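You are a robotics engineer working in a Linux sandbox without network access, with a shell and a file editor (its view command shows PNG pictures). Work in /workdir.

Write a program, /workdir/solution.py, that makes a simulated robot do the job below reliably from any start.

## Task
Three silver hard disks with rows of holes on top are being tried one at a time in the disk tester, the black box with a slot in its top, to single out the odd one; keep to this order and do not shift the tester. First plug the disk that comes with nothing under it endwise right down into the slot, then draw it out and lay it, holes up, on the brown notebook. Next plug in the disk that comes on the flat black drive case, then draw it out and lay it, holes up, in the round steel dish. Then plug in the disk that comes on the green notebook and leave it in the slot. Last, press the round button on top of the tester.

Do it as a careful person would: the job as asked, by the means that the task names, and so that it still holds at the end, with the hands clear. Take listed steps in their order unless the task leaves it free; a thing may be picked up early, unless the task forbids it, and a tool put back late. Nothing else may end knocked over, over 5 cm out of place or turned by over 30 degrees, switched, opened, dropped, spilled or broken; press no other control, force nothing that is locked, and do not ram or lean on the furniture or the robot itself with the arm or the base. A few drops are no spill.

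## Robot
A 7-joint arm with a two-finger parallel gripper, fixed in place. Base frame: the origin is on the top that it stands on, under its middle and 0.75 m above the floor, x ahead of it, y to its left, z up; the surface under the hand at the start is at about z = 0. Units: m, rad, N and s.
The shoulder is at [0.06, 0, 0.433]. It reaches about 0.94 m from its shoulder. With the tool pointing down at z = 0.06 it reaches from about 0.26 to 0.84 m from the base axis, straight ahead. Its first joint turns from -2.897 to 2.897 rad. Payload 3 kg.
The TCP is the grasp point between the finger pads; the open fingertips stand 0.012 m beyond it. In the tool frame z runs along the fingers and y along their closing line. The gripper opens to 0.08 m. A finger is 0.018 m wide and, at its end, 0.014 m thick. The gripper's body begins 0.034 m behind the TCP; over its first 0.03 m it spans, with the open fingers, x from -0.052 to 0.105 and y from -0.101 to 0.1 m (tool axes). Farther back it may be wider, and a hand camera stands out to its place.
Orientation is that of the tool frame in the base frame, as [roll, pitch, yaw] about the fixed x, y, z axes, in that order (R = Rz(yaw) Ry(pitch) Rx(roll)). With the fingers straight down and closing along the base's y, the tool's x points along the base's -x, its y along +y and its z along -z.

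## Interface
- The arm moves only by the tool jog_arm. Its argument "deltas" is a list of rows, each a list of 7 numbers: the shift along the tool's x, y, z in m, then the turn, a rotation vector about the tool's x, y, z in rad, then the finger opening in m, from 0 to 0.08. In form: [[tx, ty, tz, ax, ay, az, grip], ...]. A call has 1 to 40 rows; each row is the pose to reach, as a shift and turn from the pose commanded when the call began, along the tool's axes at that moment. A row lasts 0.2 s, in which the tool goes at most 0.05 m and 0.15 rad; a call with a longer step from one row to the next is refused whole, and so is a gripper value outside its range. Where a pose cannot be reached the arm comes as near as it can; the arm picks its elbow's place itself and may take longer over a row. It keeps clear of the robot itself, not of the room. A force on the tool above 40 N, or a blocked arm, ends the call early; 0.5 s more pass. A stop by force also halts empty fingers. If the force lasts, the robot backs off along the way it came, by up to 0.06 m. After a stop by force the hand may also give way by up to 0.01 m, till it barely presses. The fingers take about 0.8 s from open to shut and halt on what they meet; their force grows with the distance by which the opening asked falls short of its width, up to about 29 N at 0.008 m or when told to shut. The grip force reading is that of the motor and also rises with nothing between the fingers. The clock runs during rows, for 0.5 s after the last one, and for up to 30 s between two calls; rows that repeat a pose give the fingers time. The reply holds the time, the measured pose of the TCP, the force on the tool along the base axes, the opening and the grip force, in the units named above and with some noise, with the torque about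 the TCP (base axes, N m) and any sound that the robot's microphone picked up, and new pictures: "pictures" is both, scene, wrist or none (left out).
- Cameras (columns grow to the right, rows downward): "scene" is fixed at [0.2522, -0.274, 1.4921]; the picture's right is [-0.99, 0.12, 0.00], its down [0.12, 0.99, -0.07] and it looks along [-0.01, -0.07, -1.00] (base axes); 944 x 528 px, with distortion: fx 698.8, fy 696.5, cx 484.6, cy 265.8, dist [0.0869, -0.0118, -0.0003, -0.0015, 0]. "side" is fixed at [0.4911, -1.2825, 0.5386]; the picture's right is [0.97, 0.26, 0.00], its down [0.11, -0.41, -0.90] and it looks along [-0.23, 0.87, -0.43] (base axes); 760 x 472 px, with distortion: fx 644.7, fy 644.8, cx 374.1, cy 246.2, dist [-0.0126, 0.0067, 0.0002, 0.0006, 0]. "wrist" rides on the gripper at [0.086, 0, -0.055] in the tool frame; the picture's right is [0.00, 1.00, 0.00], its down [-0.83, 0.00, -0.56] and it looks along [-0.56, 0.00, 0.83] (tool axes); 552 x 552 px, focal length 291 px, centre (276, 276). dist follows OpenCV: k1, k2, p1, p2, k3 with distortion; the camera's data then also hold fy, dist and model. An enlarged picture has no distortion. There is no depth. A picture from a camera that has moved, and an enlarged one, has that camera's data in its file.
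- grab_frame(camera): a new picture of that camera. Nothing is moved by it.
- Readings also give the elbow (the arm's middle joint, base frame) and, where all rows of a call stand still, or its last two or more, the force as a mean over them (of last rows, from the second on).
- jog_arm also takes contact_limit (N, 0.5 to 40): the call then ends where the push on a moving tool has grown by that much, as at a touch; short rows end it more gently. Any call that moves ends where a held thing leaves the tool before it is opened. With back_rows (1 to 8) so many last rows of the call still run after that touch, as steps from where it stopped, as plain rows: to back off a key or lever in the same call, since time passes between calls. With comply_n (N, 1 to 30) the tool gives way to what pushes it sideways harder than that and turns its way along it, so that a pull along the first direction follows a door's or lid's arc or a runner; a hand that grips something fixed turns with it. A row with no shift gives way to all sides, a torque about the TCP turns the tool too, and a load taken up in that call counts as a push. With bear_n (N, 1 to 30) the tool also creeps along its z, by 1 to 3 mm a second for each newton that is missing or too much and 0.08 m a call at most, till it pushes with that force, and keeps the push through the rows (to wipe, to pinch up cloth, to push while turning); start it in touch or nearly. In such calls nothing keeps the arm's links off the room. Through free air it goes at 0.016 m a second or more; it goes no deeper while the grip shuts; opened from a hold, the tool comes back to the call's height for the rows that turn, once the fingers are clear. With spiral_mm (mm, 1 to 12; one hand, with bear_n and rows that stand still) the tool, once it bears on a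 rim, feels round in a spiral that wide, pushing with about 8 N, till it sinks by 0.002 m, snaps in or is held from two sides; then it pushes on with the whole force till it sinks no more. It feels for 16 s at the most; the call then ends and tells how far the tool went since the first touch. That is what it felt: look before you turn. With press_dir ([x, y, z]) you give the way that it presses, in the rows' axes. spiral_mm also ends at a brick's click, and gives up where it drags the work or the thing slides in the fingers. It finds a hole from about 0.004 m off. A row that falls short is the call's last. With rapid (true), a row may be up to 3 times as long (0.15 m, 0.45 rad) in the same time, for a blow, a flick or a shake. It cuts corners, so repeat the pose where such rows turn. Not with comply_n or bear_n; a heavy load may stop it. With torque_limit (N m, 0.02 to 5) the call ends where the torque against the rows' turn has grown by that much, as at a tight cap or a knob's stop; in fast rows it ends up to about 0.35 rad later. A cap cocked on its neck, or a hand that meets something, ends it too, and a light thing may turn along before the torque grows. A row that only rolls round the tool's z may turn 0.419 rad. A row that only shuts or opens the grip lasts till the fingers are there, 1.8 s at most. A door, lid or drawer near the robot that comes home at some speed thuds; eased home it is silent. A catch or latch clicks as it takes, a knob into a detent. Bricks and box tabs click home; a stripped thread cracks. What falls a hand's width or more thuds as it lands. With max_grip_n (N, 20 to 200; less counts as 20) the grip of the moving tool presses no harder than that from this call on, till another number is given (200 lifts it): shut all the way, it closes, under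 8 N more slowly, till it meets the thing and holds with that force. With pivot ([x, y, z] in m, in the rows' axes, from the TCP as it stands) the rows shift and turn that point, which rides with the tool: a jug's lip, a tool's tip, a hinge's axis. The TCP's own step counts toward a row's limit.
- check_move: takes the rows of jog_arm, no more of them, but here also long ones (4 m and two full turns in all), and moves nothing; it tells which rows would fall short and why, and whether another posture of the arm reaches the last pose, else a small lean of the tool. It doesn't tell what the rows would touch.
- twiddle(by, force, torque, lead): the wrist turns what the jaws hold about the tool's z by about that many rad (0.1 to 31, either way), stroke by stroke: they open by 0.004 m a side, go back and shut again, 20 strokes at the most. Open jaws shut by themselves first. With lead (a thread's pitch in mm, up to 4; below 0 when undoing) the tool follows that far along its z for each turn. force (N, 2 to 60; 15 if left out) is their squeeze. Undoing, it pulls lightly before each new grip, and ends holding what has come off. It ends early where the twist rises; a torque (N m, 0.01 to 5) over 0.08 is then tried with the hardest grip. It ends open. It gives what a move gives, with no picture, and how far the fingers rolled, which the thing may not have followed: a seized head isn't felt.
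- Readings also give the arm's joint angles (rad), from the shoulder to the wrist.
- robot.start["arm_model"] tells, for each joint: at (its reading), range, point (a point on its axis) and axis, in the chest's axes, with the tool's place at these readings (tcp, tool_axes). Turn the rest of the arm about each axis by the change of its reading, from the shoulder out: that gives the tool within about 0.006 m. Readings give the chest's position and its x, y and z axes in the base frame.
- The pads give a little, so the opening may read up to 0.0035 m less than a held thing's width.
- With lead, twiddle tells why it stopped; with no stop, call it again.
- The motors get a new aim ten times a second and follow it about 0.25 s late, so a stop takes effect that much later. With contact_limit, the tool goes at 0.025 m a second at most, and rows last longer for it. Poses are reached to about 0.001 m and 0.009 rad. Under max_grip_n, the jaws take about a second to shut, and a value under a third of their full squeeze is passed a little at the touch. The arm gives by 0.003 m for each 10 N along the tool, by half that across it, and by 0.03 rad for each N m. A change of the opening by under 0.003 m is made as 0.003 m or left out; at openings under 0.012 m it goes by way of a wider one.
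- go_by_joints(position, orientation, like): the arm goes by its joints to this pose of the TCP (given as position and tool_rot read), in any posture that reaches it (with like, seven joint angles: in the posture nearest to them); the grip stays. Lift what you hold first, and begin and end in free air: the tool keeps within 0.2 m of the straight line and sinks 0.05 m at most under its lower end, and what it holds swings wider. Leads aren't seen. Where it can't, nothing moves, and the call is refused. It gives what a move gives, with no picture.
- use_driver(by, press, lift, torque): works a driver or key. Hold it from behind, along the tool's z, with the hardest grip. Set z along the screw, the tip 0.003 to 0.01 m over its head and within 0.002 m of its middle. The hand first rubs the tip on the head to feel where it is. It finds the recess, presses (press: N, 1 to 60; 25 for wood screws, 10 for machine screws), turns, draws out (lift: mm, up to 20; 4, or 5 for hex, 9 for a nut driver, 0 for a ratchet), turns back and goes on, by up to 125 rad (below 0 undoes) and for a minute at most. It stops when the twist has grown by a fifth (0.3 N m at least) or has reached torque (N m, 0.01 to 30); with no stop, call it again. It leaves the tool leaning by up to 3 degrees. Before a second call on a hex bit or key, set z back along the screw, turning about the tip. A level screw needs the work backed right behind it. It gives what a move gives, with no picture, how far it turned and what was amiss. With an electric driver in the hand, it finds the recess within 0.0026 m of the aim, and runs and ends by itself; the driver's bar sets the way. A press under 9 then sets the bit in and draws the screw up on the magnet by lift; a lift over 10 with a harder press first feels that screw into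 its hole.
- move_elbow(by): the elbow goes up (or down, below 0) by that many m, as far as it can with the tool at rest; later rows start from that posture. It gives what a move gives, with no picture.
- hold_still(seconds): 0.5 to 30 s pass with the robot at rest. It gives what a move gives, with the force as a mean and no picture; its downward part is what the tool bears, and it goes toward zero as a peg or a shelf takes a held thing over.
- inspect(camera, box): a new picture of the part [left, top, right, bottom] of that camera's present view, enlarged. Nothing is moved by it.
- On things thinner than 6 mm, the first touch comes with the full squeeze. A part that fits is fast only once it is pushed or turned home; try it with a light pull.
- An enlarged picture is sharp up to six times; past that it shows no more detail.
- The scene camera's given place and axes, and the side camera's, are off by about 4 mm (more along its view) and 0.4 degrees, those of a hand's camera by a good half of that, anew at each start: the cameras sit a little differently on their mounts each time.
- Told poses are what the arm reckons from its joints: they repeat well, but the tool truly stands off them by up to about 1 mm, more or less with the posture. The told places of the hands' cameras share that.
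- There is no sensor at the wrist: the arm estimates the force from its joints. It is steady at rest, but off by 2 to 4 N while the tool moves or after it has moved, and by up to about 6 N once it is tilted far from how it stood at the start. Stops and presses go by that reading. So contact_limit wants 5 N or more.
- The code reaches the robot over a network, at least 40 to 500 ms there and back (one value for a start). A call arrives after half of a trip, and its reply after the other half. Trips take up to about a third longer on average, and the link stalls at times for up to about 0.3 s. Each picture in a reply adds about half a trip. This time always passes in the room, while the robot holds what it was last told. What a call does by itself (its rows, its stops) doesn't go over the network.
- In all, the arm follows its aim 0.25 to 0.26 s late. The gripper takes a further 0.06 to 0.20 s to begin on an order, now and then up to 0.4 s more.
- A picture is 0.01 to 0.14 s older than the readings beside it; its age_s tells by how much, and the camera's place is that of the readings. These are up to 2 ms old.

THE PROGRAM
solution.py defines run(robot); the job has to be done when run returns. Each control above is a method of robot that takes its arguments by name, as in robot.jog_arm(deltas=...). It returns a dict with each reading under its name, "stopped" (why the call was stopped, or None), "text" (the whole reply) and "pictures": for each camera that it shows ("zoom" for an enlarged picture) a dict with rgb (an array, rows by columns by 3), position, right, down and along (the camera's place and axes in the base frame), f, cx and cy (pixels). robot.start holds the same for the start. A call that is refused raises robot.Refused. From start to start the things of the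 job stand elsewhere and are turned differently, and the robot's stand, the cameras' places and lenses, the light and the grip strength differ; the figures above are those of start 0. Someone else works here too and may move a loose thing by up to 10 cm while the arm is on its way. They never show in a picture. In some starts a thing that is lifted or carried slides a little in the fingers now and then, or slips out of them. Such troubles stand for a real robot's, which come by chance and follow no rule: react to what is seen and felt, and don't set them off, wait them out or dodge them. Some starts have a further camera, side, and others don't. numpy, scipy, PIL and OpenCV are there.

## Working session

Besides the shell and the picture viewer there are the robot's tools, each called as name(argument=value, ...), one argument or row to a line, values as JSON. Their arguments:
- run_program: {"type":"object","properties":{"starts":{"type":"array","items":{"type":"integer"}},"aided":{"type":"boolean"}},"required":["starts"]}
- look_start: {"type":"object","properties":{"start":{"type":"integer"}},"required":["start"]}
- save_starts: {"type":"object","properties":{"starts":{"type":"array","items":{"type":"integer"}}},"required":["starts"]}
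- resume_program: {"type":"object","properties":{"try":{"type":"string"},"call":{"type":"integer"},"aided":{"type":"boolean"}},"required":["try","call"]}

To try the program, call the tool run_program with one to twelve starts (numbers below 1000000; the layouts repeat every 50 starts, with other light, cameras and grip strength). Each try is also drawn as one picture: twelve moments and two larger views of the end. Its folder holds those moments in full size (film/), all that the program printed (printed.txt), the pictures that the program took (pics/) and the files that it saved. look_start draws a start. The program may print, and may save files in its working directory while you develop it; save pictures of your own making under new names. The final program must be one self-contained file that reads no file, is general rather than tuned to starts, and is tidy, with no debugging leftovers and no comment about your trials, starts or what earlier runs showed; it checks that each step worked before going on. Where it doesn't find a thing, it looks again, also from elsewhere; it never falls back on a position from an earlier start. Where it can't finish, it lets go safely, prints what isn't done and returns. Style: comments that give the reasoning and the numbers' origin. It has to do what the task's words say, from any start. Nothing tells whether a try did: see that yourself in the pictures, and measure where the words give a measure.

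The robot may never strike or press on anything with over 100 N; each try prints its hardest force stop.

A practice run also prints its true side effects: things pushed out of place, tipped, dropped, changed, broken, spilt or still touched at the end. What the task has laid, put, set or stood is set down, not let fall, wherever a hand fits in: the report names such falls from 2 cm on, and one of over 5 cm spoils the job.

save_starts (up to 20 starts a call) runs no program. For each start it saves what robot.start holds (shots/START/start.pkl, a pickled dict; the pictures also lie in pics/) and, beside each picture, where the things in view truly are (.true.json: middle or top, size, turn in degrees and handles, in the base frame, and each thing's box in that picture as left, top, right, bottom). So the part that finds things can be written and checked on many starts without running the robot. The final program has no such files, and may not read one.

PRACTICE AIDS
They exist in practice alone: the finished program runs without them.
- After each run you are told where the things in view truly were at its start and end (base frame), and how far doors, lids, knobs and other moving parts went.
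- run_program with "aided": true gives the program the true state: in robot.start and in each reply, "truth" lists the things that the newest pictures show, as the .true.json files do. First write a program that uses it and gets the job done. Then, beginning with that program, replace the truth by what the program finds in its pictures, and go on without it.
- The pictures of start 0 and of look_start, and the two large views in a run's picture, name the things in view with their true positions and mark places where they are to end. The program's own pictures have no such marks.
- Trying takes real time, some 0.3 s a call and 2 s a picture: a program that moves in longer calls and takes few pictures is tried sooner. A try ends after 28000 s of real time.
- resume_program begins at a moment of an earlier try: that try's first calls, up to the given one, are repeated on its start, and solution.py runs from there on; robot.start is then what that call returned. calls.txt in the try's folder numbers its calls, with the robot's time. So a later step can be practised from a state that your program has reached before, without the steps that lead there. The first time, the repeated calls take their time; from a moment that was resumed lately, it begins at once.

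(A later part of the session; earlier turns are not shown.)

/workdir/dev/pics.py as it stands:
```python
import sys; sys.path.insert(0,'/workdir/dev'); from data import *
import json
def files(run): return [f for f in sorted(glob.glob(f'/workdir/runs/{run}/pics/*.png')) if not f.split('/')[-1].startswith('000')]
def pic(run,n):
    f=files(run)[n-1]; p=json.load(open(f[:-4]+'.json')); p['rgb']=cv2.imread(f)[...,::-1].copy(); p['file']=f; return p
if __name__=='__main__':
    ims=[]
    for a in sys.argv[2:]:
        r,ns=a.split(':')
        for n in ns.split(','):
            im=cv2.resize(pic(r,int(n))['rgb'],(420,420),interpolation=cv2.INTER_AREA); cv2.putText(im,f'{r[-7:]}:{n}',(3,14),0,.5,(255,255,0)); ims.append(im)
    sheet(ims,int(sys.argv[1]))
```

```bash
cd /workdir; python3 dev/pics.py 4 029_start9:7,8 030_start11:77 030_start12:50,53,54,60 030_start13:53,54 030_start14:38,39,156; sed -n '/^\[ 35 /,/^\[ 72 /p' runs/030_start14/log.txt | grep -a -E "grip|travel|put_|look" | cut -c1-150; sed -n '/^\[108 /,/^\[121 /p' runs/030_start14/log.txt | cut -c1-170; grep -a INJECT runs/030_start12/log.txt | tail -2;  grep -a INJECT runs/030_start14/log.txt | tail -2; sed -n '/^\[29[0-9] /,/^\[310 /p' runs/030_start14/log.txt | cut -c1-170 | head -14
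```

```text
[ 35    60]    grip [12]
[ 41    76]    travel [-101.1 -452.7   89.8] q [-0.2  0.6 -0.5  2.6 -2.5 -0.1  1.2] gap 36 
[ 50    88]    look pic 21 0.97 in hand [48.3 -0.4 31.9] [   0.7 -153.3    0.2] err [ 0.7 -0.4 -1.2] tilt 0.2/0
[ 50    88]   put_aside
[ 53   100]    travel [-126.8 -473.    83.4] q [-1.5  0.5  0.4  2.8 -2.5  0.3 -0.6] gap 31 carry Ymin -481 Xmax -67 zmax 110
[ 54   100]     look pic 22 0.96 in hand [48.4  0.6 31.7] [   0.6 -153.5    0.5] err [ 0.1  0.1 -1.2] tilt 0.3/0
[ 57   105]     look pic 23 0.97 in hand [48.2  0.3 32.1] [   0.6 -153.7    0.4] err [ 0.1  0.  -0.9] tilt 0.3/0
[ 58   108]    grip [0]
[ 63   120]    travel [ -75.4 -485.4   88.1] q [-0.8  0.5  0.   2.6  0.2  0.7  0. ] gap 88 
[ 74   137]    grip [0]
[ 75   141]    travel [ -68.3 -489.3   89.6] q [-0.8  0.5  0.   2.6  0.2  0.8  0. ] gap 90 
[ 85   155]    look pic 31 0.97 in hand [-0.9 -0.3  1.6] [-0.3  0.1  0.3] err [-0.2 -0.6 -1.3] tilt 0.0/0
[ 85   155]   put_aside
[ 90   166]    TROUBLE in travel : injected pic 31 scores []
[ 93   169]    grip [0]
[ 94   174]    travel [  26.3 -589.5   99. ] q [-0.9  0.5 -0.   2.3 -0.3  0.9 -0.5] gap 100 
[103   186]    look pic 36 0.95 in hand [-0.6 -0.5  0.7] [0.4 0.5 0.2] err [ 0.6 -0.7 -1.3] tilt 8.7/9
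[103   186]   put_aside
[109   200]    travel [ -94.7 -475.3  143.9] q [-0.4  0.4  0.   2.6 -0.6  1.1 -3.3] gap 85 carry Ymin -557 Xmax 38 zmax 184
[110   200]     look pic 37 0.94 in hand [0.9 1.  2.9] [ 0.3 -2.1  0.2] err [-0.8 -0.8  0.1] tilt 92.7/93
[113   206]     look pic 38 0.93 in hand [1.3 0.8 3.4] [ 0.2 -2.7  0.2] err [-1.1 -1.4 -0.4] tilt 90.6/90
[114   208]    grip [1]
[119   219]    travel [-102.2 -488.5  151.9] q [-2.3  0.6  0.8  2.7 -2.5 -0.1 -2.5] gap 23 
[120   219]    grip [2]
[125   236]    travel [  22.8 -498.4  149.1] q [-1.   0.3  0.   2.6  1.1  0.7  0.4] gap 132 
[130   248]    travel [  29.2 -497.6  168.3] q [-1.   0.3 -0.   2.5  0.8  0.9  0.4] gap 148 
[133   257]    travel [ 113.7 -563.5  143.7] q [-1.2  1.1  0.   1.3  0.5  2.1  0.3] gap 96 
[136   268]    travel [  56.5 -349.9  143.7] q [-0.1  0.9 -0.   1.7 -0.7  1.8 -0.3] gap 79 
[140   279]    travel [ -68.2 -381.6  143.8] q [ 0.2  0.6 -0.   2.6 -1.4  1.4  0.1] gap 79 
[145   292]    travel [  56.2 -596.9  144.5] q [-1.4  0.9 -0.   1.8  0.7  1.8  0.3] gap 97 
[155   312]    travel [-433.7 -201.5  361.7] q [ 0.3 -1.   0.8  2.9  0.7  1.2 -0.3] gap 88 
[170   334]    TROUBLE in travel : there is no room for the arm pic 62 scores []
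[172   341]    travel [  68.6 -432.4  167.7] q [-0.5  0.4 -0.   2.2 -0.3  1.1 -0.3] gap 140 
[175   350]    travel [ 104.9 -152.8  168.3] q [-0.1  0.5  0.   2.2 -1.5  0.5 -0.8] gap 67 
[178   360]    travel [-146.9 -224.7  168. ] q [ 0.3  0.2  0.   2.6 -0.6  0.9 -0.3] gap 50 
[180   369]    travel [-125.3 -142.8  167.9] q [ 0.3  0.3 -0.   2.6 -1.4  0.6 -0.5] gap 59 
[184   382]    travel [ 114.5 -514.9  180.4] q [-0.9  0.3  0.   2.4  0.2  0.5 -2.6] gap 152 
[189   398]    travel [  16.6 -325.5  144.1] q [ 0.1  0.8  0.   2.1 -1.   1.6 -0.2] gap 72 
[190   398]    grip [1]
[194   416]    travel [-101.8 -487.9  151.7] q [-2.3  0.6  0.8  2.7 -2.5 -0.1 -2.5] gap 24 
[203   433]    look pic 72 0.88 in hand [-0.2  0.5  1.5] [0.2 0.4 0. ] err [ 0.  -0.8 -2.2] tilt 89.9/90
[205   439]    travel [ -1.2 -83.8 156.4] q [-1.2  1.   1.   2.3 -1.5  0.3 -3. ] gap 47 carry Ymin -327 Xmax 26 zmax 156
[206   439]    look pic 73 0.87 in hand [-1.   1.   1.6] [-0.   0.3 -0. ] err [-0.2 -1.2 -2.5] tilt 90.2/90
[208   442]    look pic 74 0.90 in hand [-1.2  0.5  1.6] [0.3 0.7 0.2] err [-0.6 -1.3 -3.1] tilt 89.8/90
[222   465]    look pic 75 0.89 in hand [-0.7  0.7  1.3] [-0.1 -0.2 -0.1] err [-0.1 -1.7 -2.3] tilt 90.6/91
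[224   468]    grip [1]
[236   490]   travel [ 18.7 -89.6 180.8] q [ 0.   0.4  0.   2.3  0.3  0.4 -1.2] gap 66 
[237   490]    grip [1]
[242   502]    travel [  0.2   1.4 151.3] q [-1.   1.1  1.   2.1 -1.4  0.3 -3.1] gap 14 
[251   516]    look pic 82 0.88 in hand [-1.2  0.7 -0.3] [0.4 1.3 0.3] err [-0.3 -1.6 -2.1] tilt 92.7/93
[251   516]   put_aside
[254   525]    travel [-102.6 -487.1  147.1] q [-2.3  0.6  0.8  2.8 -2.5 -0.1 -2.5] gap 23 carry Ymin -487 Xmax 29 zmax 147
[255   525]     look pic 83 0.89 in hand [-0.4  0.9 -0.4] [0.1 1.1 0.2] err [-0.3 -0.3 -1.7] tilt 90.2/91
[258   530]     look pic 84 0.84 in hand [-0.7  0.7 -0.4] [-0.1  1.   0.1] err [-0.5 -0.9 -2.1] tilt 89.9/90
[259   533]    grip [0]
[264   544]    travel [ -94.9 -476.4  148.9] q [-0.4  0.3  0.   2.6 -0.6  1.1 -3.3] gap 91 
[273   557]    look pic 88 0.95 in hand [0.3 0.6 0.2] [-0.6  0.9 -0.2] err [-1.3 -0.7 -0.4] tilt 89.2/90
[280   573]   TROUBLE in travel : injected pic 88 scores []
[283   577]    grip [0]
[284   580]    travel [ -81.6 -439.3   90.1] q [-0.5  0.5  0.   2.6 -0.3  0.7 -0. ] gap 90 
[293   592]    look pic 93 0.96 in hand [ 0.3 -0.8  1.4] [-0.3  0.1  0.3] err [ 0.2 -1.  -1.3] tilt 0.1/0
[295   598]   TROUBLE in travel : the disk slipped out of the fingers pic 93 scores []
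[298   602]    grip [0]
[299   605]    travel [ -88.5 -437.6   89.4] q [-0.6  0.5 -0.   2.6  0.2  0.7  0. ] gap 90 
[308   617]    look pic 98 0.97 in hand [-0.4 -0.6  0.4] [-0.5 -0.1  0.2] err [-0.1 -1.  -1.1] tilt 0.1/0
[310   622]   travel [ -85.4 -435.2  127.6] q [-0.7  0.3 -0.   2.6  0.3  0.8  0.1] gap 111 carry Ymin -435 Xmax -85 zmax 128
[311   622]   look pic 99 0.97 in hand [-0.7 -0.3  0.2] [-0.2 -0.1  0.2] err [ 0.5 -0.7 -1. ] tilt 0.1/0
[312   626]   travel [-124.1 -311.1   70.4] q [-0.3  0.5  0.   2.6  0.7  0.7  0. ] gap 71 carry Ymin -311 Xmax -124 zmax 70
[314   627]    look pic 100 0.97 in hand [-1.  -0.4  1.1] [-0.6 -0.   0.3] err [ 0.7 -0.9 -1.7] tilt 0.1/0
[317   632]    look pic 101 0.97 in hand [-0.7 -0.5  0.6] [-0.5 -0.1  0.2] err [-0.1 -1.4 -1.2] tilt 0.1/0
[320   639]   travel [-123.3 -312.2  110. ] q [-0.3  0.4 -0.   2.6  0.7  0.7  0.1] gap 111 
[321   639]    grip [0]
[322   642]    travel [-122.4 -311.8   95.3] q [-0.3  0.4 -0.   2.6  0.7  0.7  0.1] gap 96 
[331   653]    look pic 106 0.97 in hand [-0.2 -0.3  0.6] [0.1 0.  0.1] err [ 0.4 -0.9 -1. ] tilt 0.1/0
[331   653]   put_aside
[337   668]    travel [ -94.7 -476.2  144. ] q [-0.5  0.4  0.   2.6 -0.6  1.1 -3.3] gap 86 carry Ymin -476 Xmax -13 zmax 180
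[338   668]     look pic 107 0.95 in hand [0.4 0.8 0.8] [-0.   0.7 -0.1] err [-1.1 -1.4  0.1] tilt 89.3/90
[341   673]     look pic 108 0.93 in hand [0.2 0.7 1.7] [ 0.1 -0.  -0. ] err [-1.9 -1.6 -0.1] tilt 90.7/91
[342   676]    grip [1]
[346   686]    travel [-102.2 -489.   152.2] q [-2.3  0.6  0.7  2.8 -2.4 -0.1 -2.6] gap 23 
[347   686]    grip [2]
[352   701]    travel [  23.5 -498.   148.7] q [-1.   0.3  0.   2.6  1.1  0.7  0.4] gap 132 
[353   701]    grip [2]
[356   711]    travel [  44.  -449.6  145.2] q [-0.5  0.4 -0.   2.5 -1.   0.8 -0.4] gap 135 
[357   711]    grip []
[359   721]     travel [-141.6 -550.7   76.7] q [-0.9  0.5 -0.   2.7 -0.4  0.8 -0. ] gap 52 
[365   732]    grip [0]
[367   738]    travel [-123.9 -584.1   88.3] q [-1.4  0.4  0.   2.8  1.2  0.6 -0. ] gap 31 
[377   751]    look pic 116 0.97 in hand [-0.1  0.4  0.8] [-0.1 -0.2 -0.1] err [ 0.1 -1.2 -1. ] tilt 0.1/0
[377   751]   put_aside
[383   766]    travel [ -95.3 -475.9  144.1] q [-0.4  0.3  0.   2.6 -0.6  1.1 -3.3] gap 86 carry Ymin -532 Xmax -23 zmax 176
[384   766]     look pic 117 0.96 in hand [0.1 0.7 1.4] [-0.2  0.  -0.4] err [-1.1 -1.   0.1] tilt 89.9/90
[387   771]     look pic 118 0.94 in hand [-0.2  0.6  2.1] [ 0.  -0.4 -0.1] err [-1.4 -0.8 -0. ] tilt 90.4/90
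[388   774]    grip [1]
[393   784]    travel [-102.1 -488.8  152.2] q [-2.3  0.6  0.8  2.8 -2.5 -0.1 -2.6] gap 23 
[394   784]    grip [2]
[399   799]    travel [  22.4 -498.3  147.7] q [-1.   0.3  0.   2.6  1.1  0.7  0.4] gap 130 
[404   810]    travel [  29.2 -497.6  168. ] q [-1.   0.3 -0.   2.5  0.8  0.9  0.4] gap 149 
[407   818]    travel [ 114.1 -564.1  143.7] q [-1.2  1.1  0.   1.3  0.5  2.1  0.3] gap 96 
[410   826]    travel [  56.2 -347.9  144. ] q [-0.1  0.9 -0.   1.7 -0.7  1.8 -0.3] gap 79 
[414   836]    travel [ -68.2 -381.4  144.1] q [ 0.2  0.6 -0.   2.6 -1.4  1.4  0.1] gap 79 
[418   846]    travel [  55.6 -597.3  143.7] q [-1.4  0.9 -0.   1.8  0.7  1.8  0.3] gap 96 
[428   866]    travel [-434.2 -200.8  361.9] q [ 0.3 -1.   0.8  2.9  0.7  1.2 -0.3] gap 89 
[444   891]    travel [ -89.2 -638.2  362.2] q [-0.4 -1.  -0.9  2.8 -0.8  1.2  0.6] gap 58 
[457   914]    travel [  56.6 -424.5  167.6] q [-0.4  0.4 -0.   2.4 -0.7  0.9 -0.4] gap 147 
[460   922]    travel [ 105.1 -153.5  167.9] q [-0.1  0.5 -0.   2.2 -1.5  0.5 -0.9] gap 68 
[463   930]    travel [-146.5 -224.3  168. ] q [ 0.3  0.2  0.   2.6 -0.6  0.9 -0.3] gap 49 
[464   930]    grip []
[467   944]     travel [  60.3 -470.6   71.2] q [-0.8  0.6  0.   2.6 -0.   0.  -0.2] gap 91 
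[470   949]    grip []
[473   958]     travel [  60.4 -470.3   71.9] q [-0.8  0.6  0.   2.6 -0.   0.  -0.2] gap 91 
[476   964]    grip []
[478   971]     travel [  60.2 -469.8   71.7] q [-0.8  0.6  0.   2.6 -0.   0.  -0.2] gap 91 
[481   977]    grip []
[484   985]     travel [  60.8 -469.9   71.8] q [-0.8  0.6  0.   2.6 -0.   0.  -0.2] gap 90 
[489   994]    grip []
[491  1002]     travel [  60.9 -470.2   71.2] q [-0.7  0.6  0.   2.6 -0.   0.  -0.2] gap 89 
[494  1007]    grip []
[496  1014]     travel [  61.3 -470.2   71.8] q [-0.8  0.6  0.   2.5 -0.   0.  -0.2] gap 90 
[499  1020]    grip []
[501  1027]     travel [  60.4 -470.2   71.3] q [-0.8  0.6  0.   2.6 -0.   0.  -0.2] gap 90 
[244   422]    INJECT at [  -9.2 -129.9  149.4] go_by_joints
[295   496]    INJECT at [ -2.  -20.  147.4] jog_arm
[229   476]    INJECT at [ -0.2  -2.9 112.5] jog_arm
[280   573]   INJECT at [ -80.4 -448.6  145.7] go_by_joints
[290   588]    sight the first disk pic 92 0.98 moved 0.3 at [-103.6 -453.7   12. ] err [ 0.  -0.7  0. ] tilt 0.0/0
[293   592]    look pic 93 0.96 in hand [ 0.3 -0.8  1.4] [-0.3  0.1  0.3] err [ 0.2 -1.  -1.3] tilt 0.1/0
[295   598]   >> go_by_joints the held thing left the tool; the commanded pose is now the measured one ['heard: thud']
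[295   598]   TROUBLE in travel : the disk slipped out of the fingers pic 93 scores []
[295   598]  recover
[298   602]   search the first disk wrist pic 94 [0.33, 0.85] -> [(0.85, [268.0, -137.0, 12.0], 'err [ 0.5 -0.9  1.5] tilt 0.6/0')]
[298   602]   sight the first disk pic 94  moved 108.7 at [-114.4 -437.1   13.6] err [ 0.5 -0.9  1.6] tilt 0.0/0
[298   602]  lay the first disk the brown notebook
[298   602]   lies_on False 135.3 z -6.4 lean 0.0
[298   602]   pick the first disk
[298   602]    grip [0]
[299   605]    travel [ -88.5 -437.6   89.4] q [-0.6  0.5 -0.   2.6  0.2  0.7  0. ] gap 90 
[300   605]    sight the first disk pic 95 0.92 moved 1.6 at [-114.8 -437.4   12. ] err [ 0.1 -0.9  0. ] tilt 0.0/0
[302   608]    sight the first disk pic 96 0.96 moved 0.2 at [-114.7 -437.3   12. ] err [ 0.2 -0.9  0. ] tilt 0.0/0
```

View /tmp/m.png

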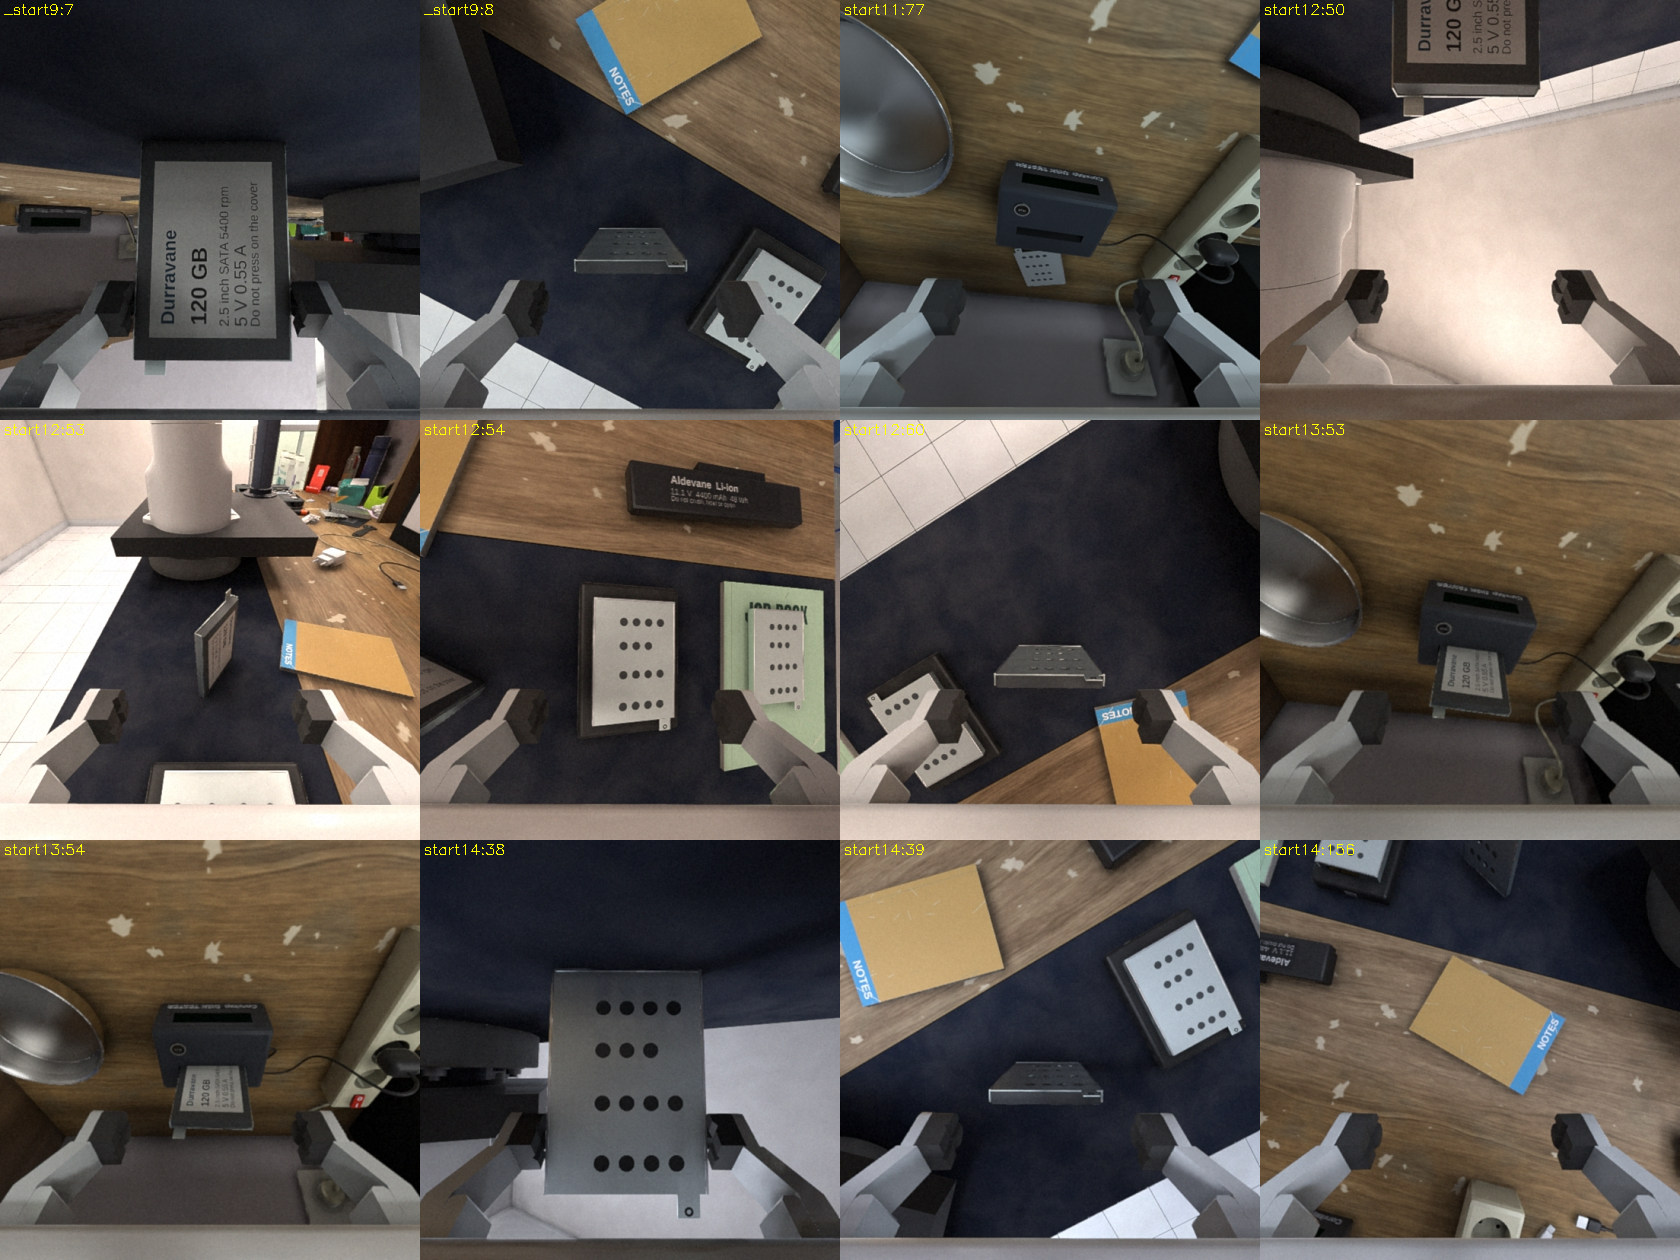

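```bash
cd /workdir; cat > solution.py <<'EOF'
def run(robot):
    robot.hold_still(seconds=1)
    for c in ('wrist','side'):
        try: r=robot.grab_frame(camera=c)
        except robot.Refused: continue
        print([(t.get('centre'),t.get('tilt')) for t in r['truth'] if t['name']=='spare disk'])
EOF
sed -n 255,268p runs/030_start11/calls.txt; sed -n '/^\[261 /,/^\[268 /p' runs/030_start11/log.txt | cut -c1-150; ls runs/030_start11/film
```

```text
255 382.9 s go_by_joints
256 384.7 s go_by_joints
257 386.5 s go_by_joints
258 386.6 s grab_frame
259 388.4 s jog_arm
260 389.7 s jog_arm
261 390.7 s jog_arm
262 392.1 s jog_arm
263 394.0 s jog_arm
264 396.7 s go_by_joints
265 398.5 s go_by_joints
266 401.2 s go_by_joints
267 401.3 s grab_frame
268 418.5 s jog_arm
[261   391]    INJECT at [  0.3 -22.6 147.3] jog_arm
[261   391]    TROUBLE in insert : injected pic 76 scores []
[261   391]  recover
[266   401]   travel [ 18.8 -90.8 180.2] q [-0.   0.5 -0.   2.1  0.3  0.5 -1.3] gap 63 
[267   401]   search the first disk wrist pic 77 [0.75, 0.75, 0.74, 0.5, 0.41, 0.4, 0.39, 0.46, 0.38, 0.39, 0.57, 0.75, 0.75, 0.75] -> [(0.75, [780.0,
[267   401]   sight the first disk pic 77  moved 266.7 at [-15.1 138.7  12.8] err [-2.  -0.8  0.8] tilt 0.0/0
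[267   401]  plug the first disk
[267   401]   pick the first disk
[267   401]    grip []
[267   401]    drag the first disk
[267   401]     TROUBLE in drag : there is no room to reach the first disk pic 77 scores []
[267   401]  recover
[268   418]  plug the first disk
00_0s.png
01_6s.png
02_28s.png
03_68s.png
04_92s.png
05_114s.png
06_142s.png
07_179s.png
08_225s.png
09_312s.png
10_397s.png
11_493s.png
```

resume_program(
  try="030_start11",
  call=261,
  aided=true,
)

```text
start 11: the program ran to its end; ended at 393 s after 3 calls; force stops 0; side effects: none; picture: runs/031_start11/film.png
truly, at the start (base frame, m): spare disk middle [0.279, -0.216, 0.005], turned 45.0 degrees; disk tester bay top [0.693, 0.057, 0.02], turned -45.0 degrees; brown notebook middle [0.398, 0.002, 0.004], turned 125.0 degrees; spare disk middle [0.385, -0.322, 0.021], turned 45.0 degrees; steel parts dish middle [0.759, -0.127, 0.021], turned 168.0 degrees; spare disk middle [0.506, -0.442, 0.012], turned 45.0 degrees; test button middle [0.695, 0.009, 0.055], slid to -0.0 (shut 0.0, open 0.002); speaker volume knob middle [0.448, 0.307, 0.222], turned to 0.0 degrees (shut 0.0, open 270.0); usb stick middle [0.587, 0.29, 0.328], turned 15.0 degrees; pliers middle [0.557, 0.39, 0.331], turned 35.0 degrees; black power adapter middle [0.542, 0.189, 0.039], turned -45.0 degrees; speaker middle [0.481, 0.442, 0.135], turned -44.0 degrees; black micro plug middle [0.472, 0.241, 0.004], turned -137.0 degrees; small white plug middle [0.435, 0.18, 0.004], turned 109.0 degrees; black usb plug middle [0.388, 0.193, 0.004], turned -137.0 degrees; black usb cable middle [0.381, 0.271, 0.002]
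truly, at the end (base frame, m): spare disk middle [0.78, 0.162, 0.005], turned 65.0 degrees; disk tester bay top [0.693, 0.057, 0.02], turned -45.0 degrees; brown notebook middle [0.399, 0.002, 0.004], turned 126.0 degrees; spare disk middle [0.385, -0.321, 0.021], turned 45.0 degrees; steel parts dish middle [0.759, -0.127, 0.021], turned 168.0 degrees; spare disk middle [0.506, -0.442, 0.012], turned 45.0 degrees; test button middle [0.695, 0.009, 0.055], slid to -0.0 (shut 0.0, open 0.002); disk tester middle [0.686, 0.05, 0.028], turned -45.0 degrees; disk tester cord middle [0.619, 0.16, 0.031]; black power adapter middle [0.542, 0.189, 0.039], turned -45.0 degrees; power strip middle [0.539, 0.185, 0.021], turned -45.0 degrees; power strip switch middle [0.604, 0.25, 0.045], turned to -12.0 degrees (shut -12.0, open 12.0); sponge middle [0.82, 0.127, 0.339]; paint brush middle [0.721, 0.226, 0.331], turned 41.0 degrees; power strip cord middle [0.685, 0.313, 0.042]; small white plug middle [0.435, 0.18, 0.004], turned 109.0 degrees
truly, parts that move: test button slides from 0 (shut) to 2 (open) mm: -0 at the start, -0 to -0 on the way, -0 at the end; speaker volume knob turns from 0 (shut) to 270 (open) degrees: 0 at the start, 0 to 0 on the way, 0 at the end; brown notebook cover turns from 0 (shut) to 180 (open) degrees: -0 at the start, -0 to -0 on the way, -0 at the end; green notebook cover turns from 0 (shut) to 180 (open) degrees: -0 at the start, -0 to -0 on the way, -0 at the end; power strip switch turns from -12 (shut) to 12 (open) degrees: -12 at the start, -12 to -12 on the way, -12 at the end
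[([0.78, 0.162, 0.005], 0), ([0.385, -0.321, 0.021], 0), ([0.506, -0.442, 0.012], 0)]
[([0.78, 0.162, 0.005], 0), ([0.385, -0.321, 0.021], 0), ([0.506, -0.442, 0.012], 0)]
```

```bash
cd /workdir; wc -l dev/parts/*.py; cat dev/build.sh; cat dev/parts/10_geom.py dev/parts/20_arm.py
```

```text
  129 dev/parts/10_geom.py
  254 dev/parts/20_arm.py
   73 dev/parts/30_shapes.py
  236 dev/parts/40_view.py
  180 dev/parts/50_eyes.py
  687 dev/parts/60_job.py
 1559 total
#!/bin/bash
# build.sh [extra files...]
cd /workdir; cat dev/parts/[0-8]*.py "$@" > solution.py; python3 -m py_compile solution.py && wc -l solution.py
from contextlib import suppress

import cv2
import numpy as np
from scipy import fft
from scipy.optimize import least_squares
from scipy.spatial.transform import Rotation

# ---------------------------------------------------------------- geometry
# A pose is a 4 x 4 matrix; units are m, rad and N unless a name says degrees.

X, Y, Z = np.eye(3)


def unit(v):
    return np.asarray(v, float) / np.linalg.norm(v)


def pose(R, p=(0, 0, 0)):
    T = np.eye(4)
    T[:3, :3], T[:3, 3] = R, p
    return T


def shift(v):
    return pose(np.eye(3), v)


def turn(rotvec):
    return pose(Rotation.from_rotvec(rotvec).as_matrix())


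def level(x, y, z, yaw):
    return shift([x, y, z]) @ turn(yaw * Z)


def axes(x, z, p=(0, 0, 0)):
    """The pose at p whose z axis is z and whose x axis is as near to x as can be."""
    z = unit(z)
    x = unit(x - z * np.dot(x, z))
    return pose(np.column_stack([x, np.cross(z, x), z]), p)


def inv(T):
    return pose(T[:3, :3].T, -T[:3, :3].T @ T[:3, 3])


def apply(T, points):
    return np.asarray(points) @ T[:3, :3].T + T[:3, 3]


def rotvec(T):
    return Rotation.from_matrix(T[:3, :3]).as_rotvec()


def motion(six):
    """A shift and then a turn, from six numbers."""
    return shift(six[:3]) @ turn(six[3:])


def twist(T):
    return np.concatenate([T[:3, 3], rotvec(T)])


def yaw_of(T):
    return np.arctan2(T[1, 0], T[0, 0])


def apart(A, B):
    """Distance and angle between two poses."""
    return np.linalg.norm(A[:3, 3] - B[:3, 3]), np.linalg.norm(rotvec(inv(A) @ B))


def beside(A, B):
    """Distance between two poses as seen from above."""
    return np.linalg.norm(A[:2, 3] - B[:2, 3])


def lean(A, B):
    """Angle between two poses, leaving out any turn about the vertical."""
    return np.arccos(np.clip(A[2, :3] @ B[2, :3], -1, 1))


def levelled(T, rest):
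    """The pose T, turned the shortest way until it leans just as the pose rest does."""
    up = T[:3, :3] @ rest[2, :3]
    axis = np.cross(up, Z)
    return pose(turn(axis / np.sinc(lean(T, rest) / np.pi))[:3, :3] @ T[:3, :3], T[:3, 3])


def raised(T, height):
    return shift(height * Z) @ T


def at_height(T, height):
    return raised(T, height - T[2, 3])


def box_points(low, high, step=0.025):
    """Points along the twelve edges of a box."""
    ticks = [np.linspace(a, b, int(np.ceil((b - a) / step)) + 1) for a, b in zip(low, high)]
    points = np.array(np.meshgrid(*ticks)).reshape(3, -1).T
    return points[((points == low) | (points == high)).sum(1) >= 2]


def box_gap(points, T, low, high):
    """Signed distance of points from a box that is given in the frame T."""
    local = (points - T[:3, 3]) @ T[:3, :3]
    out = np.maximum(np.array(low) - local, local - np.array(high))
    return np.linalg.norm(np.maximum(out, 0), axis=-1) + np.minimum(out.max(-1), 0)


def gaps(points, boxes):
    """The least distance from a set of points, or from each of a stack of sets, to any of the boxes."""
    return np.min([box_gap(points, *box).min(-1) for box in boxes], axis=0)


class Trouble(Exception):
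    """A step did not work; the caller looks again and retries, or gives up."""


class Refusal(Trouble):
    """The robot would not carry out a call; nothing has moved."""


class Dropped(Trouble):
    """The disk has left the fingers."""


# ---------------------------------------------------------------- the arm
# The hand's outline in tool axes: body, the small box on its back, and the camera.
# The outer limits are those of the data sheet, the rest is read off pictures of the hand.
HAND = np.vstack([box_points([-0.02, -0.102, -0.1], [0.02, 0.102, -0.034]),
                  box_points([-0.052, -0.018, -0.082], [-0.03, 0.018, -0.042]),
                  box_points([0.075, -0.015, -0.082], [0.105, 0.015, -0.046])])
FINGERS = np.vstack([box_points([-0.009, y, -0.034], [0.009, y + 0.016, 0.012], 0.01) for y in (0.04, -0.056)])
OPEN, SHUT = 0.08, 0.0


class Planner:
    """Postures and joint paths that keep the whole arm off a list of boxes (pose, low, high)."""

    def __init__(self, start):
        model = start["arm_model"]
        chest = pose(np.array(start["chest axes"]).T, start["chest position"])
        self.at = np.array(model["at"])
        self.low, self.high = np.array(model["range"]).T
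        self.points = apply(chest, model["point"])
        self.axes = np.array([unit(chest[:3, :3] @ a) for a in model["axis"]])
        self.tool = chest @ axes(np.array(model["tool_axes"][0]), model["tool_axes"][2], model["tcp"])
        self.random = np.random.default_rng(0)
        self.known = []  # postures found lately; as first guesses they keep plans and moves alike
        self.refused = []  # postures that the robot would not go to

    def forward(self, Q):
        """Tool positions, tool axes, joint points and joint axes for rows of joint angles."""
        Q = np.atleast_2d(Q)
        R, t = np.tile(np.eye(3), (len(Q), 1, 1)), np.zeros((len(Q), 3))
        points, spins = np.empty((2, len(Q), 7, 3))
        for j, (point, axis) in enumerate(zip(self.points, self.axes)):
            points[:, j], spins[:, j] = R @ point + t, R @ axis
            K, angle = np.cross(np.eye(3), axis), (Q[:, j] - self.at[j])[:, None, None]
            R = R @ (np.eye(3) + np.sin(angle) * K + (1 - np.cos(angle)) * (K @ K))
            t = points[:, j] - R @ point
        return R @ self.tool[:3, 3] + t, R @ self.tool[:3, :3], points, spins

    def tool_at(self, q):
        p, R, _, _ = self.forward(q)
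        return pose(R[0], p[0])

    def jacobian(self, Q):
        """Tool poses and transposed Jacobians; a radian counts as 0.3 m, the hand's length."""
        p, R, points, spins = self.forward(Q)
        return p, R, np.concatenate([np.cross(spins, p[:, None] - points), 0.3 * spins], 2)

    def inverse(self, T, Q):
        """Damped least squares from each row of Q. Gives the joint angles and which of them reach T."""
        Q = np.array(np.atleast_2d(Q), float)
        for _ in range(40):
            p, R, J = self.jacobian(Q)
            twist = Rotation.from_matrix(T[:3, :3] @ R.transpose(0, 2, 1)).as_rotvec()
            miss = np.hstack([T[:3, 3] - p, 0.3 * twist])
            size = np.linalg.norm(miss, axis=1)
            if size.max() < 1e-4:
                break
            damped = J.transpose(0, 2, 1) @ J + (1e-4 + 0.02 * size)[:, None, None] * np.eye(6)
            step = (J @ np.linalg.solve(damped, miss[..., None]))[..., 0]
            step /= np.maximum(1, np.abs(step).max(1, keepdims=True) / 0.4)
            Q = np.clip(Q + step, self.low + 0.03, self.high - 0.03)
        return Q, size < 5e-4

    def clearance(self, Q, boxes, carried=None):
        """For each posture the least gap from the links (as balls) and the hand to the bench and boxes."""
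        p, R, points, spins = self.forward(Q)
        elbow, wrist, z = points[:, 3], points[:, 4], R[:, :, 2]
        hinge, forearm, flex = spins[:, 3], spins[:, 4], spins[:, 5]
        balls = [(elbow + 0.045 * hinge, 0.07), (elbow - 0.045 * hinge, 0.07),
                 (wrist - 0.3 * forearm, 0.065), (wrist - 0.23 * forearm, 0.062),
                 (wrist - 0.16 * forearm + 0.045 * flex, 0.05), (wrist - 0.085 * forearm + 0.08 * flex, 0.042),
                 (wrist + 0.07 * flex, 0.064), (wrist, 0.058), (p - 0.125 * z + 0.062 * R[:, :, 1], 0.032)]
        balls += [(p - back * z, 0.05) for back in (0.125, 0.165, 0.205, 0.25)]
        outline = HAND if carried is None else np.vstack([HAND, carried])
        centres = np.concatenate([np.stack([c for c, _ in balls], 1), p[:, None] + outline @ R.transpose(0, 2, 1)], 1)
        radii = np.concatenate([[r for _, r in balls], np.zeros(len(outline))])
        gap = (centres[..., 2] - radii).min(1)
        for box in boxes:
            gap = np.minimum(gap, (box_gap(centres, *box) - radii).min(1))
        return gap

    def rate(self, poses, boxes, now, Q):
        """From the guesses Q, postures that let the tool glide through the poses, with their costs and gaps."""
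        path = []
        for T in poses:
            Q, good = self.inverse(T, Q)
            good &= (np.abs(Q[:, 2]) < 1.5) & (Q[:, 1] > -1.0)  # elbow up
            if path:
                good &= np.abs(Q - path[-1]).max(1) < 1.0
            if not good.any():
                return Q[:1], np.array([np.inf]), np.array([-np.inf])
            path = [rows[good] for rows in path + [Q]]
            Q = path[-1]
        path = np.array(path)
        flat = path.reshape(-1, 7)
        gap = self.clearance(flat, boxes).reshape(len(poses), -1).min(0)
        margin = np.minimum(path - self.low, self.high - path).min((0, 2))
        agility = np.linalg.svd(self.jacobian(flat)[2], compute_uv=False)[:, -1].reshape(len(poses), -1).min(0)
        # Room comes first, then distance from joint limits and singular postures, then a short way there.
        cost = (100 * np.maximum(0, 0.03 - gap) + 300 * np.maximum(0, 0.015 - gap)
                + 10 * np.maximum(0, 0.35 - margin) + 40 * np.maximum(0, 0.07 - agility)
                + 0.7 * np.abs(path[0, :, 2]) + 0.3 * np.linalg.norm(path[0] - now, axis=1))
        for q in self.refused:
            cost += 3 * np.maximum(0, 1 - np.abs(path[0] - q).max(1) / 0.6)
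        return path[0], cost, gap

    def posture(self, poses, boxes, now, rounds):
        """The best posture from which the tool can glide through the poses: (cost, gap, joint angles).
        The first round guesses at random; further rounds also search near the best so far."""
        kept, near = np.vstack([now, *self.known]), np.empty((0, 7))
        for _ in range(rounds):
            Q = self.random.uniform(self.low, self.high, (60, 7))
            Q[:, 1:4] = self.random.uniform([0, -1.2, 1], [1.4, 1.2, 2.7], (60, 3))
            Q[:, 0] = np.arctan2(poses[0][1, 3], poses[0][0, 3] - self.points[0, 0]) - Q[:, 2]
            Q, cost, gap = self.rate(poses, boxes, now, np.vstack([kept, near, Q]))
            order = np.argsort(cost)
            kept = Q[order[:10]]
            near = kept[self.random.integers(len(kept), size=40)] + self.random.normal(0, 0.15, (40, 7))
        self.known = [q for q in self.known[-30:] if np.abs(q - kept[0]).max() > 0.15] + [kept[0]]
        return cost[order[0]], gap[order[0]], kept[0]

    def route(self, start, goal, boxes, carried, fence):
        """Corners of a clear path in joint space: straight if that is clear, else by one or two ways round.
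        The tool keeps inside the box fence if it can, and else strays from it as little as it can."""
        ends = np.array([start, goal])
        need = min(0.02, self.clearance(ends, boxes, carried).min() - 0.003)

        def stray(Q):
            return box_gap(self.forward(Q)[0], *fence).clip(0)

        def clear(a, b, limit):
            Q = np.linspace(a, b, 2 + int(np.abs(b - a).max() / 0.05))
            return stray(Q).max() <= limit and self.clearance(Q, boxes, carried).min() >= need

        for limit in stray(ends).max() + np.array([0.005, 0.04, 0.1, np.inf]):
            if clear(start, goal, limit):
                return [goal]
            for spread in (0.15, 0.3, 0.5, 0.8):
                vias = start + self.random.uniform(0.2, 0.8, (600, 1)) * (goal - start) + self.random.normal(0, spread, (600, 7))
                vias = np.clip(vias, self.low + 0.1, self.high - 0.1)
                vias = vias[stray(vias) <= limit][:150]
                vias = vias[self.clearance(vias, boxes, carried) > 0.025]
                vias = vias[np.argsort(np.linalg.norm(vias - start, axis=1) + np.linalg.norm(vias - goal, axis=1))][:30]
                first = [k for k, via in enumerate(vias) if clear(start, via, limit)]
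                last = [k for k, via in enumerate(vias) if clear(via, goal, limit)]
                for way in [[k] for k in first if k in last] + [[i, k] for i in first[:4] for k in last[:4]]:
                    if clear(vias[way[0]], vias[way[-1]], limit):
                        return [*vias[way], goal]
        raise Trouble("no clear way for the arm")


class Arm:
    """The robot's controls in terms of tool poses in the base frame."""

    def __init__(self, robot):
        self.robot = robot
        self.planner = Planner(robot.start)
        self.grip, self.holding, self.clicked = OPEN, False, False
        self.note(robot.start)

    def note(self, reply):
        self.tool = pose(Rotation.from_euler("xyz", reply["tool_rot"]).as_matrix(), reply["position"])
        self.joints = np.array(reply["joint angles"])
        self.push = reply["force"][2]
        self.opening = reply["opening"]

    def call(self, control, **arguments):
        """Use a control and take in its readings."""
        try:
            reply = getattr(self.robot, control)(**arguments)
        except self.robot.Refused as refusal:
            raise Refusal(f"{control} was refused: {refusal}")
        if "position" not in reply:  # a picture comes without readings
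            return reply
        self.note(reply)
        self.clicked |= any(line.startswith("heard") and "click" in line for line in reply["text"].splitlines())
        if self.holding and (self.opening < 0.06 or "left the tool" in (reply["stopped"] or "")):
            self.holding = False
            raise Dropped("the disk slipped out of the fingers")
        return reply

    def glide(self, T, step=0.03, limit=None, **extra):
        """Go straight to T by rows of at most step; tell whether a touch of limit newtons stopped it."""
        way = twist(inv(self.tool) @ T)
        count = int(np.ceil(max(np.linalg.norm(way[:3]) / step, np.linalg.norm(way[3:]) / 0.1, 1)))
        rows = [(way * k / count).tolist() + [self.grip] for k in range(1, min(count, 39) + 1)]
        if limit is not None:
            extra["contact_limit"] = limit
        if self.call("jog_arm", deltas=rows + rows[-1:], **extra)["stopped"]:
            return True
        return self.glide(T, step, **extra) if count > 39 else False

    def move(self, T, step=0.03, within=0.002):
        """Go straight to T through free air, and take out the millimetre by which a move may miss."""
        for _ in range(3):
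            distance, angle = apart(self.tool, T)
            if distance < within and angle < 10 * within:
                return
            if self.glide(T, step):
                raise Trouble("the arm was stopped on its way")
        if apart(self.tool, T)[0] > 0.003:
            raise Trouble("the arm did not get where it was sent")

    def lift(self, height, step=0.02, limit=None):
        """Shift the arm's aim straight up, or down if negative; tell whether a touch stopped it."""
        return self.glide(raised(self.tool, height), step, limit)

    def lower(self, T, limit, step=0.002, slack=0.0):
        """Feel the way down to T; tell whether something bore the hand before it got there.
        The force reading wanders by some newtons on the move, so a stop higher than slack is tried again."""
        for _ in range(2):
            if not self.glide(T, step, limit):
                return False
            if self.tool[2, 3] < T[2, 3] + slack:
                break
        return True

    def bear(self, force, free):
        """From a touch, push down until force is reached or something clicks, then ease off. free is
        the force reading in free air. The arm is a spring of about 7 N for each of these 3 mm steps."""
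        self.clicked = False
        for _ in range(7):
            self.lift(-0.003)
            if self.push - free > force or self.clicked:
                break
        for _ in range(7):
            if self.push - free < 7:
                break
            self.lift(0.003)

    def wipe(self, way, force):
        """From a touch, go along way while pressing down with force."""
        self.glide(shift(way) @ self.tool, 0.005, bear_n=force, press_dir=(-self.tool[2, :3]).tolist())

    def fingers(self, opening):
        self.grip, self.holding = opening, False
        self.call("jog_arm", deltas=[[0.0] * 6 + [opening]] * 3)

    def swing(self, corners, T):
        """Go by the joints through the postures corners, the last of which puts the tool at T."""
        for corner in corners:
            # Short legs keep the arm on the path that was checked.
            legs = 1 + int(np.abs(corner - self.joints).max() / 0.8)
            for q in np.linspace(self.joints, corner, legs + 1)[1:]:
                aim = T if np.allclose(q, corners[-1]) else self.planner.tool_at(q)
                angles = Rotation.from_matrix(aim[:3, :3]).as_euler("xyz")
                try:
                    reply = self.call("go_by_joints", position=aim[:3, 3].tolist(), orientation=angles.tolist(), like=q.tolist())
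                except Refusal:
                    self.planner.refused.append(corners[-1])
                    raise
                if reply["stopped"]:
                    raise Trouble("the arm was stopped on its way")
```

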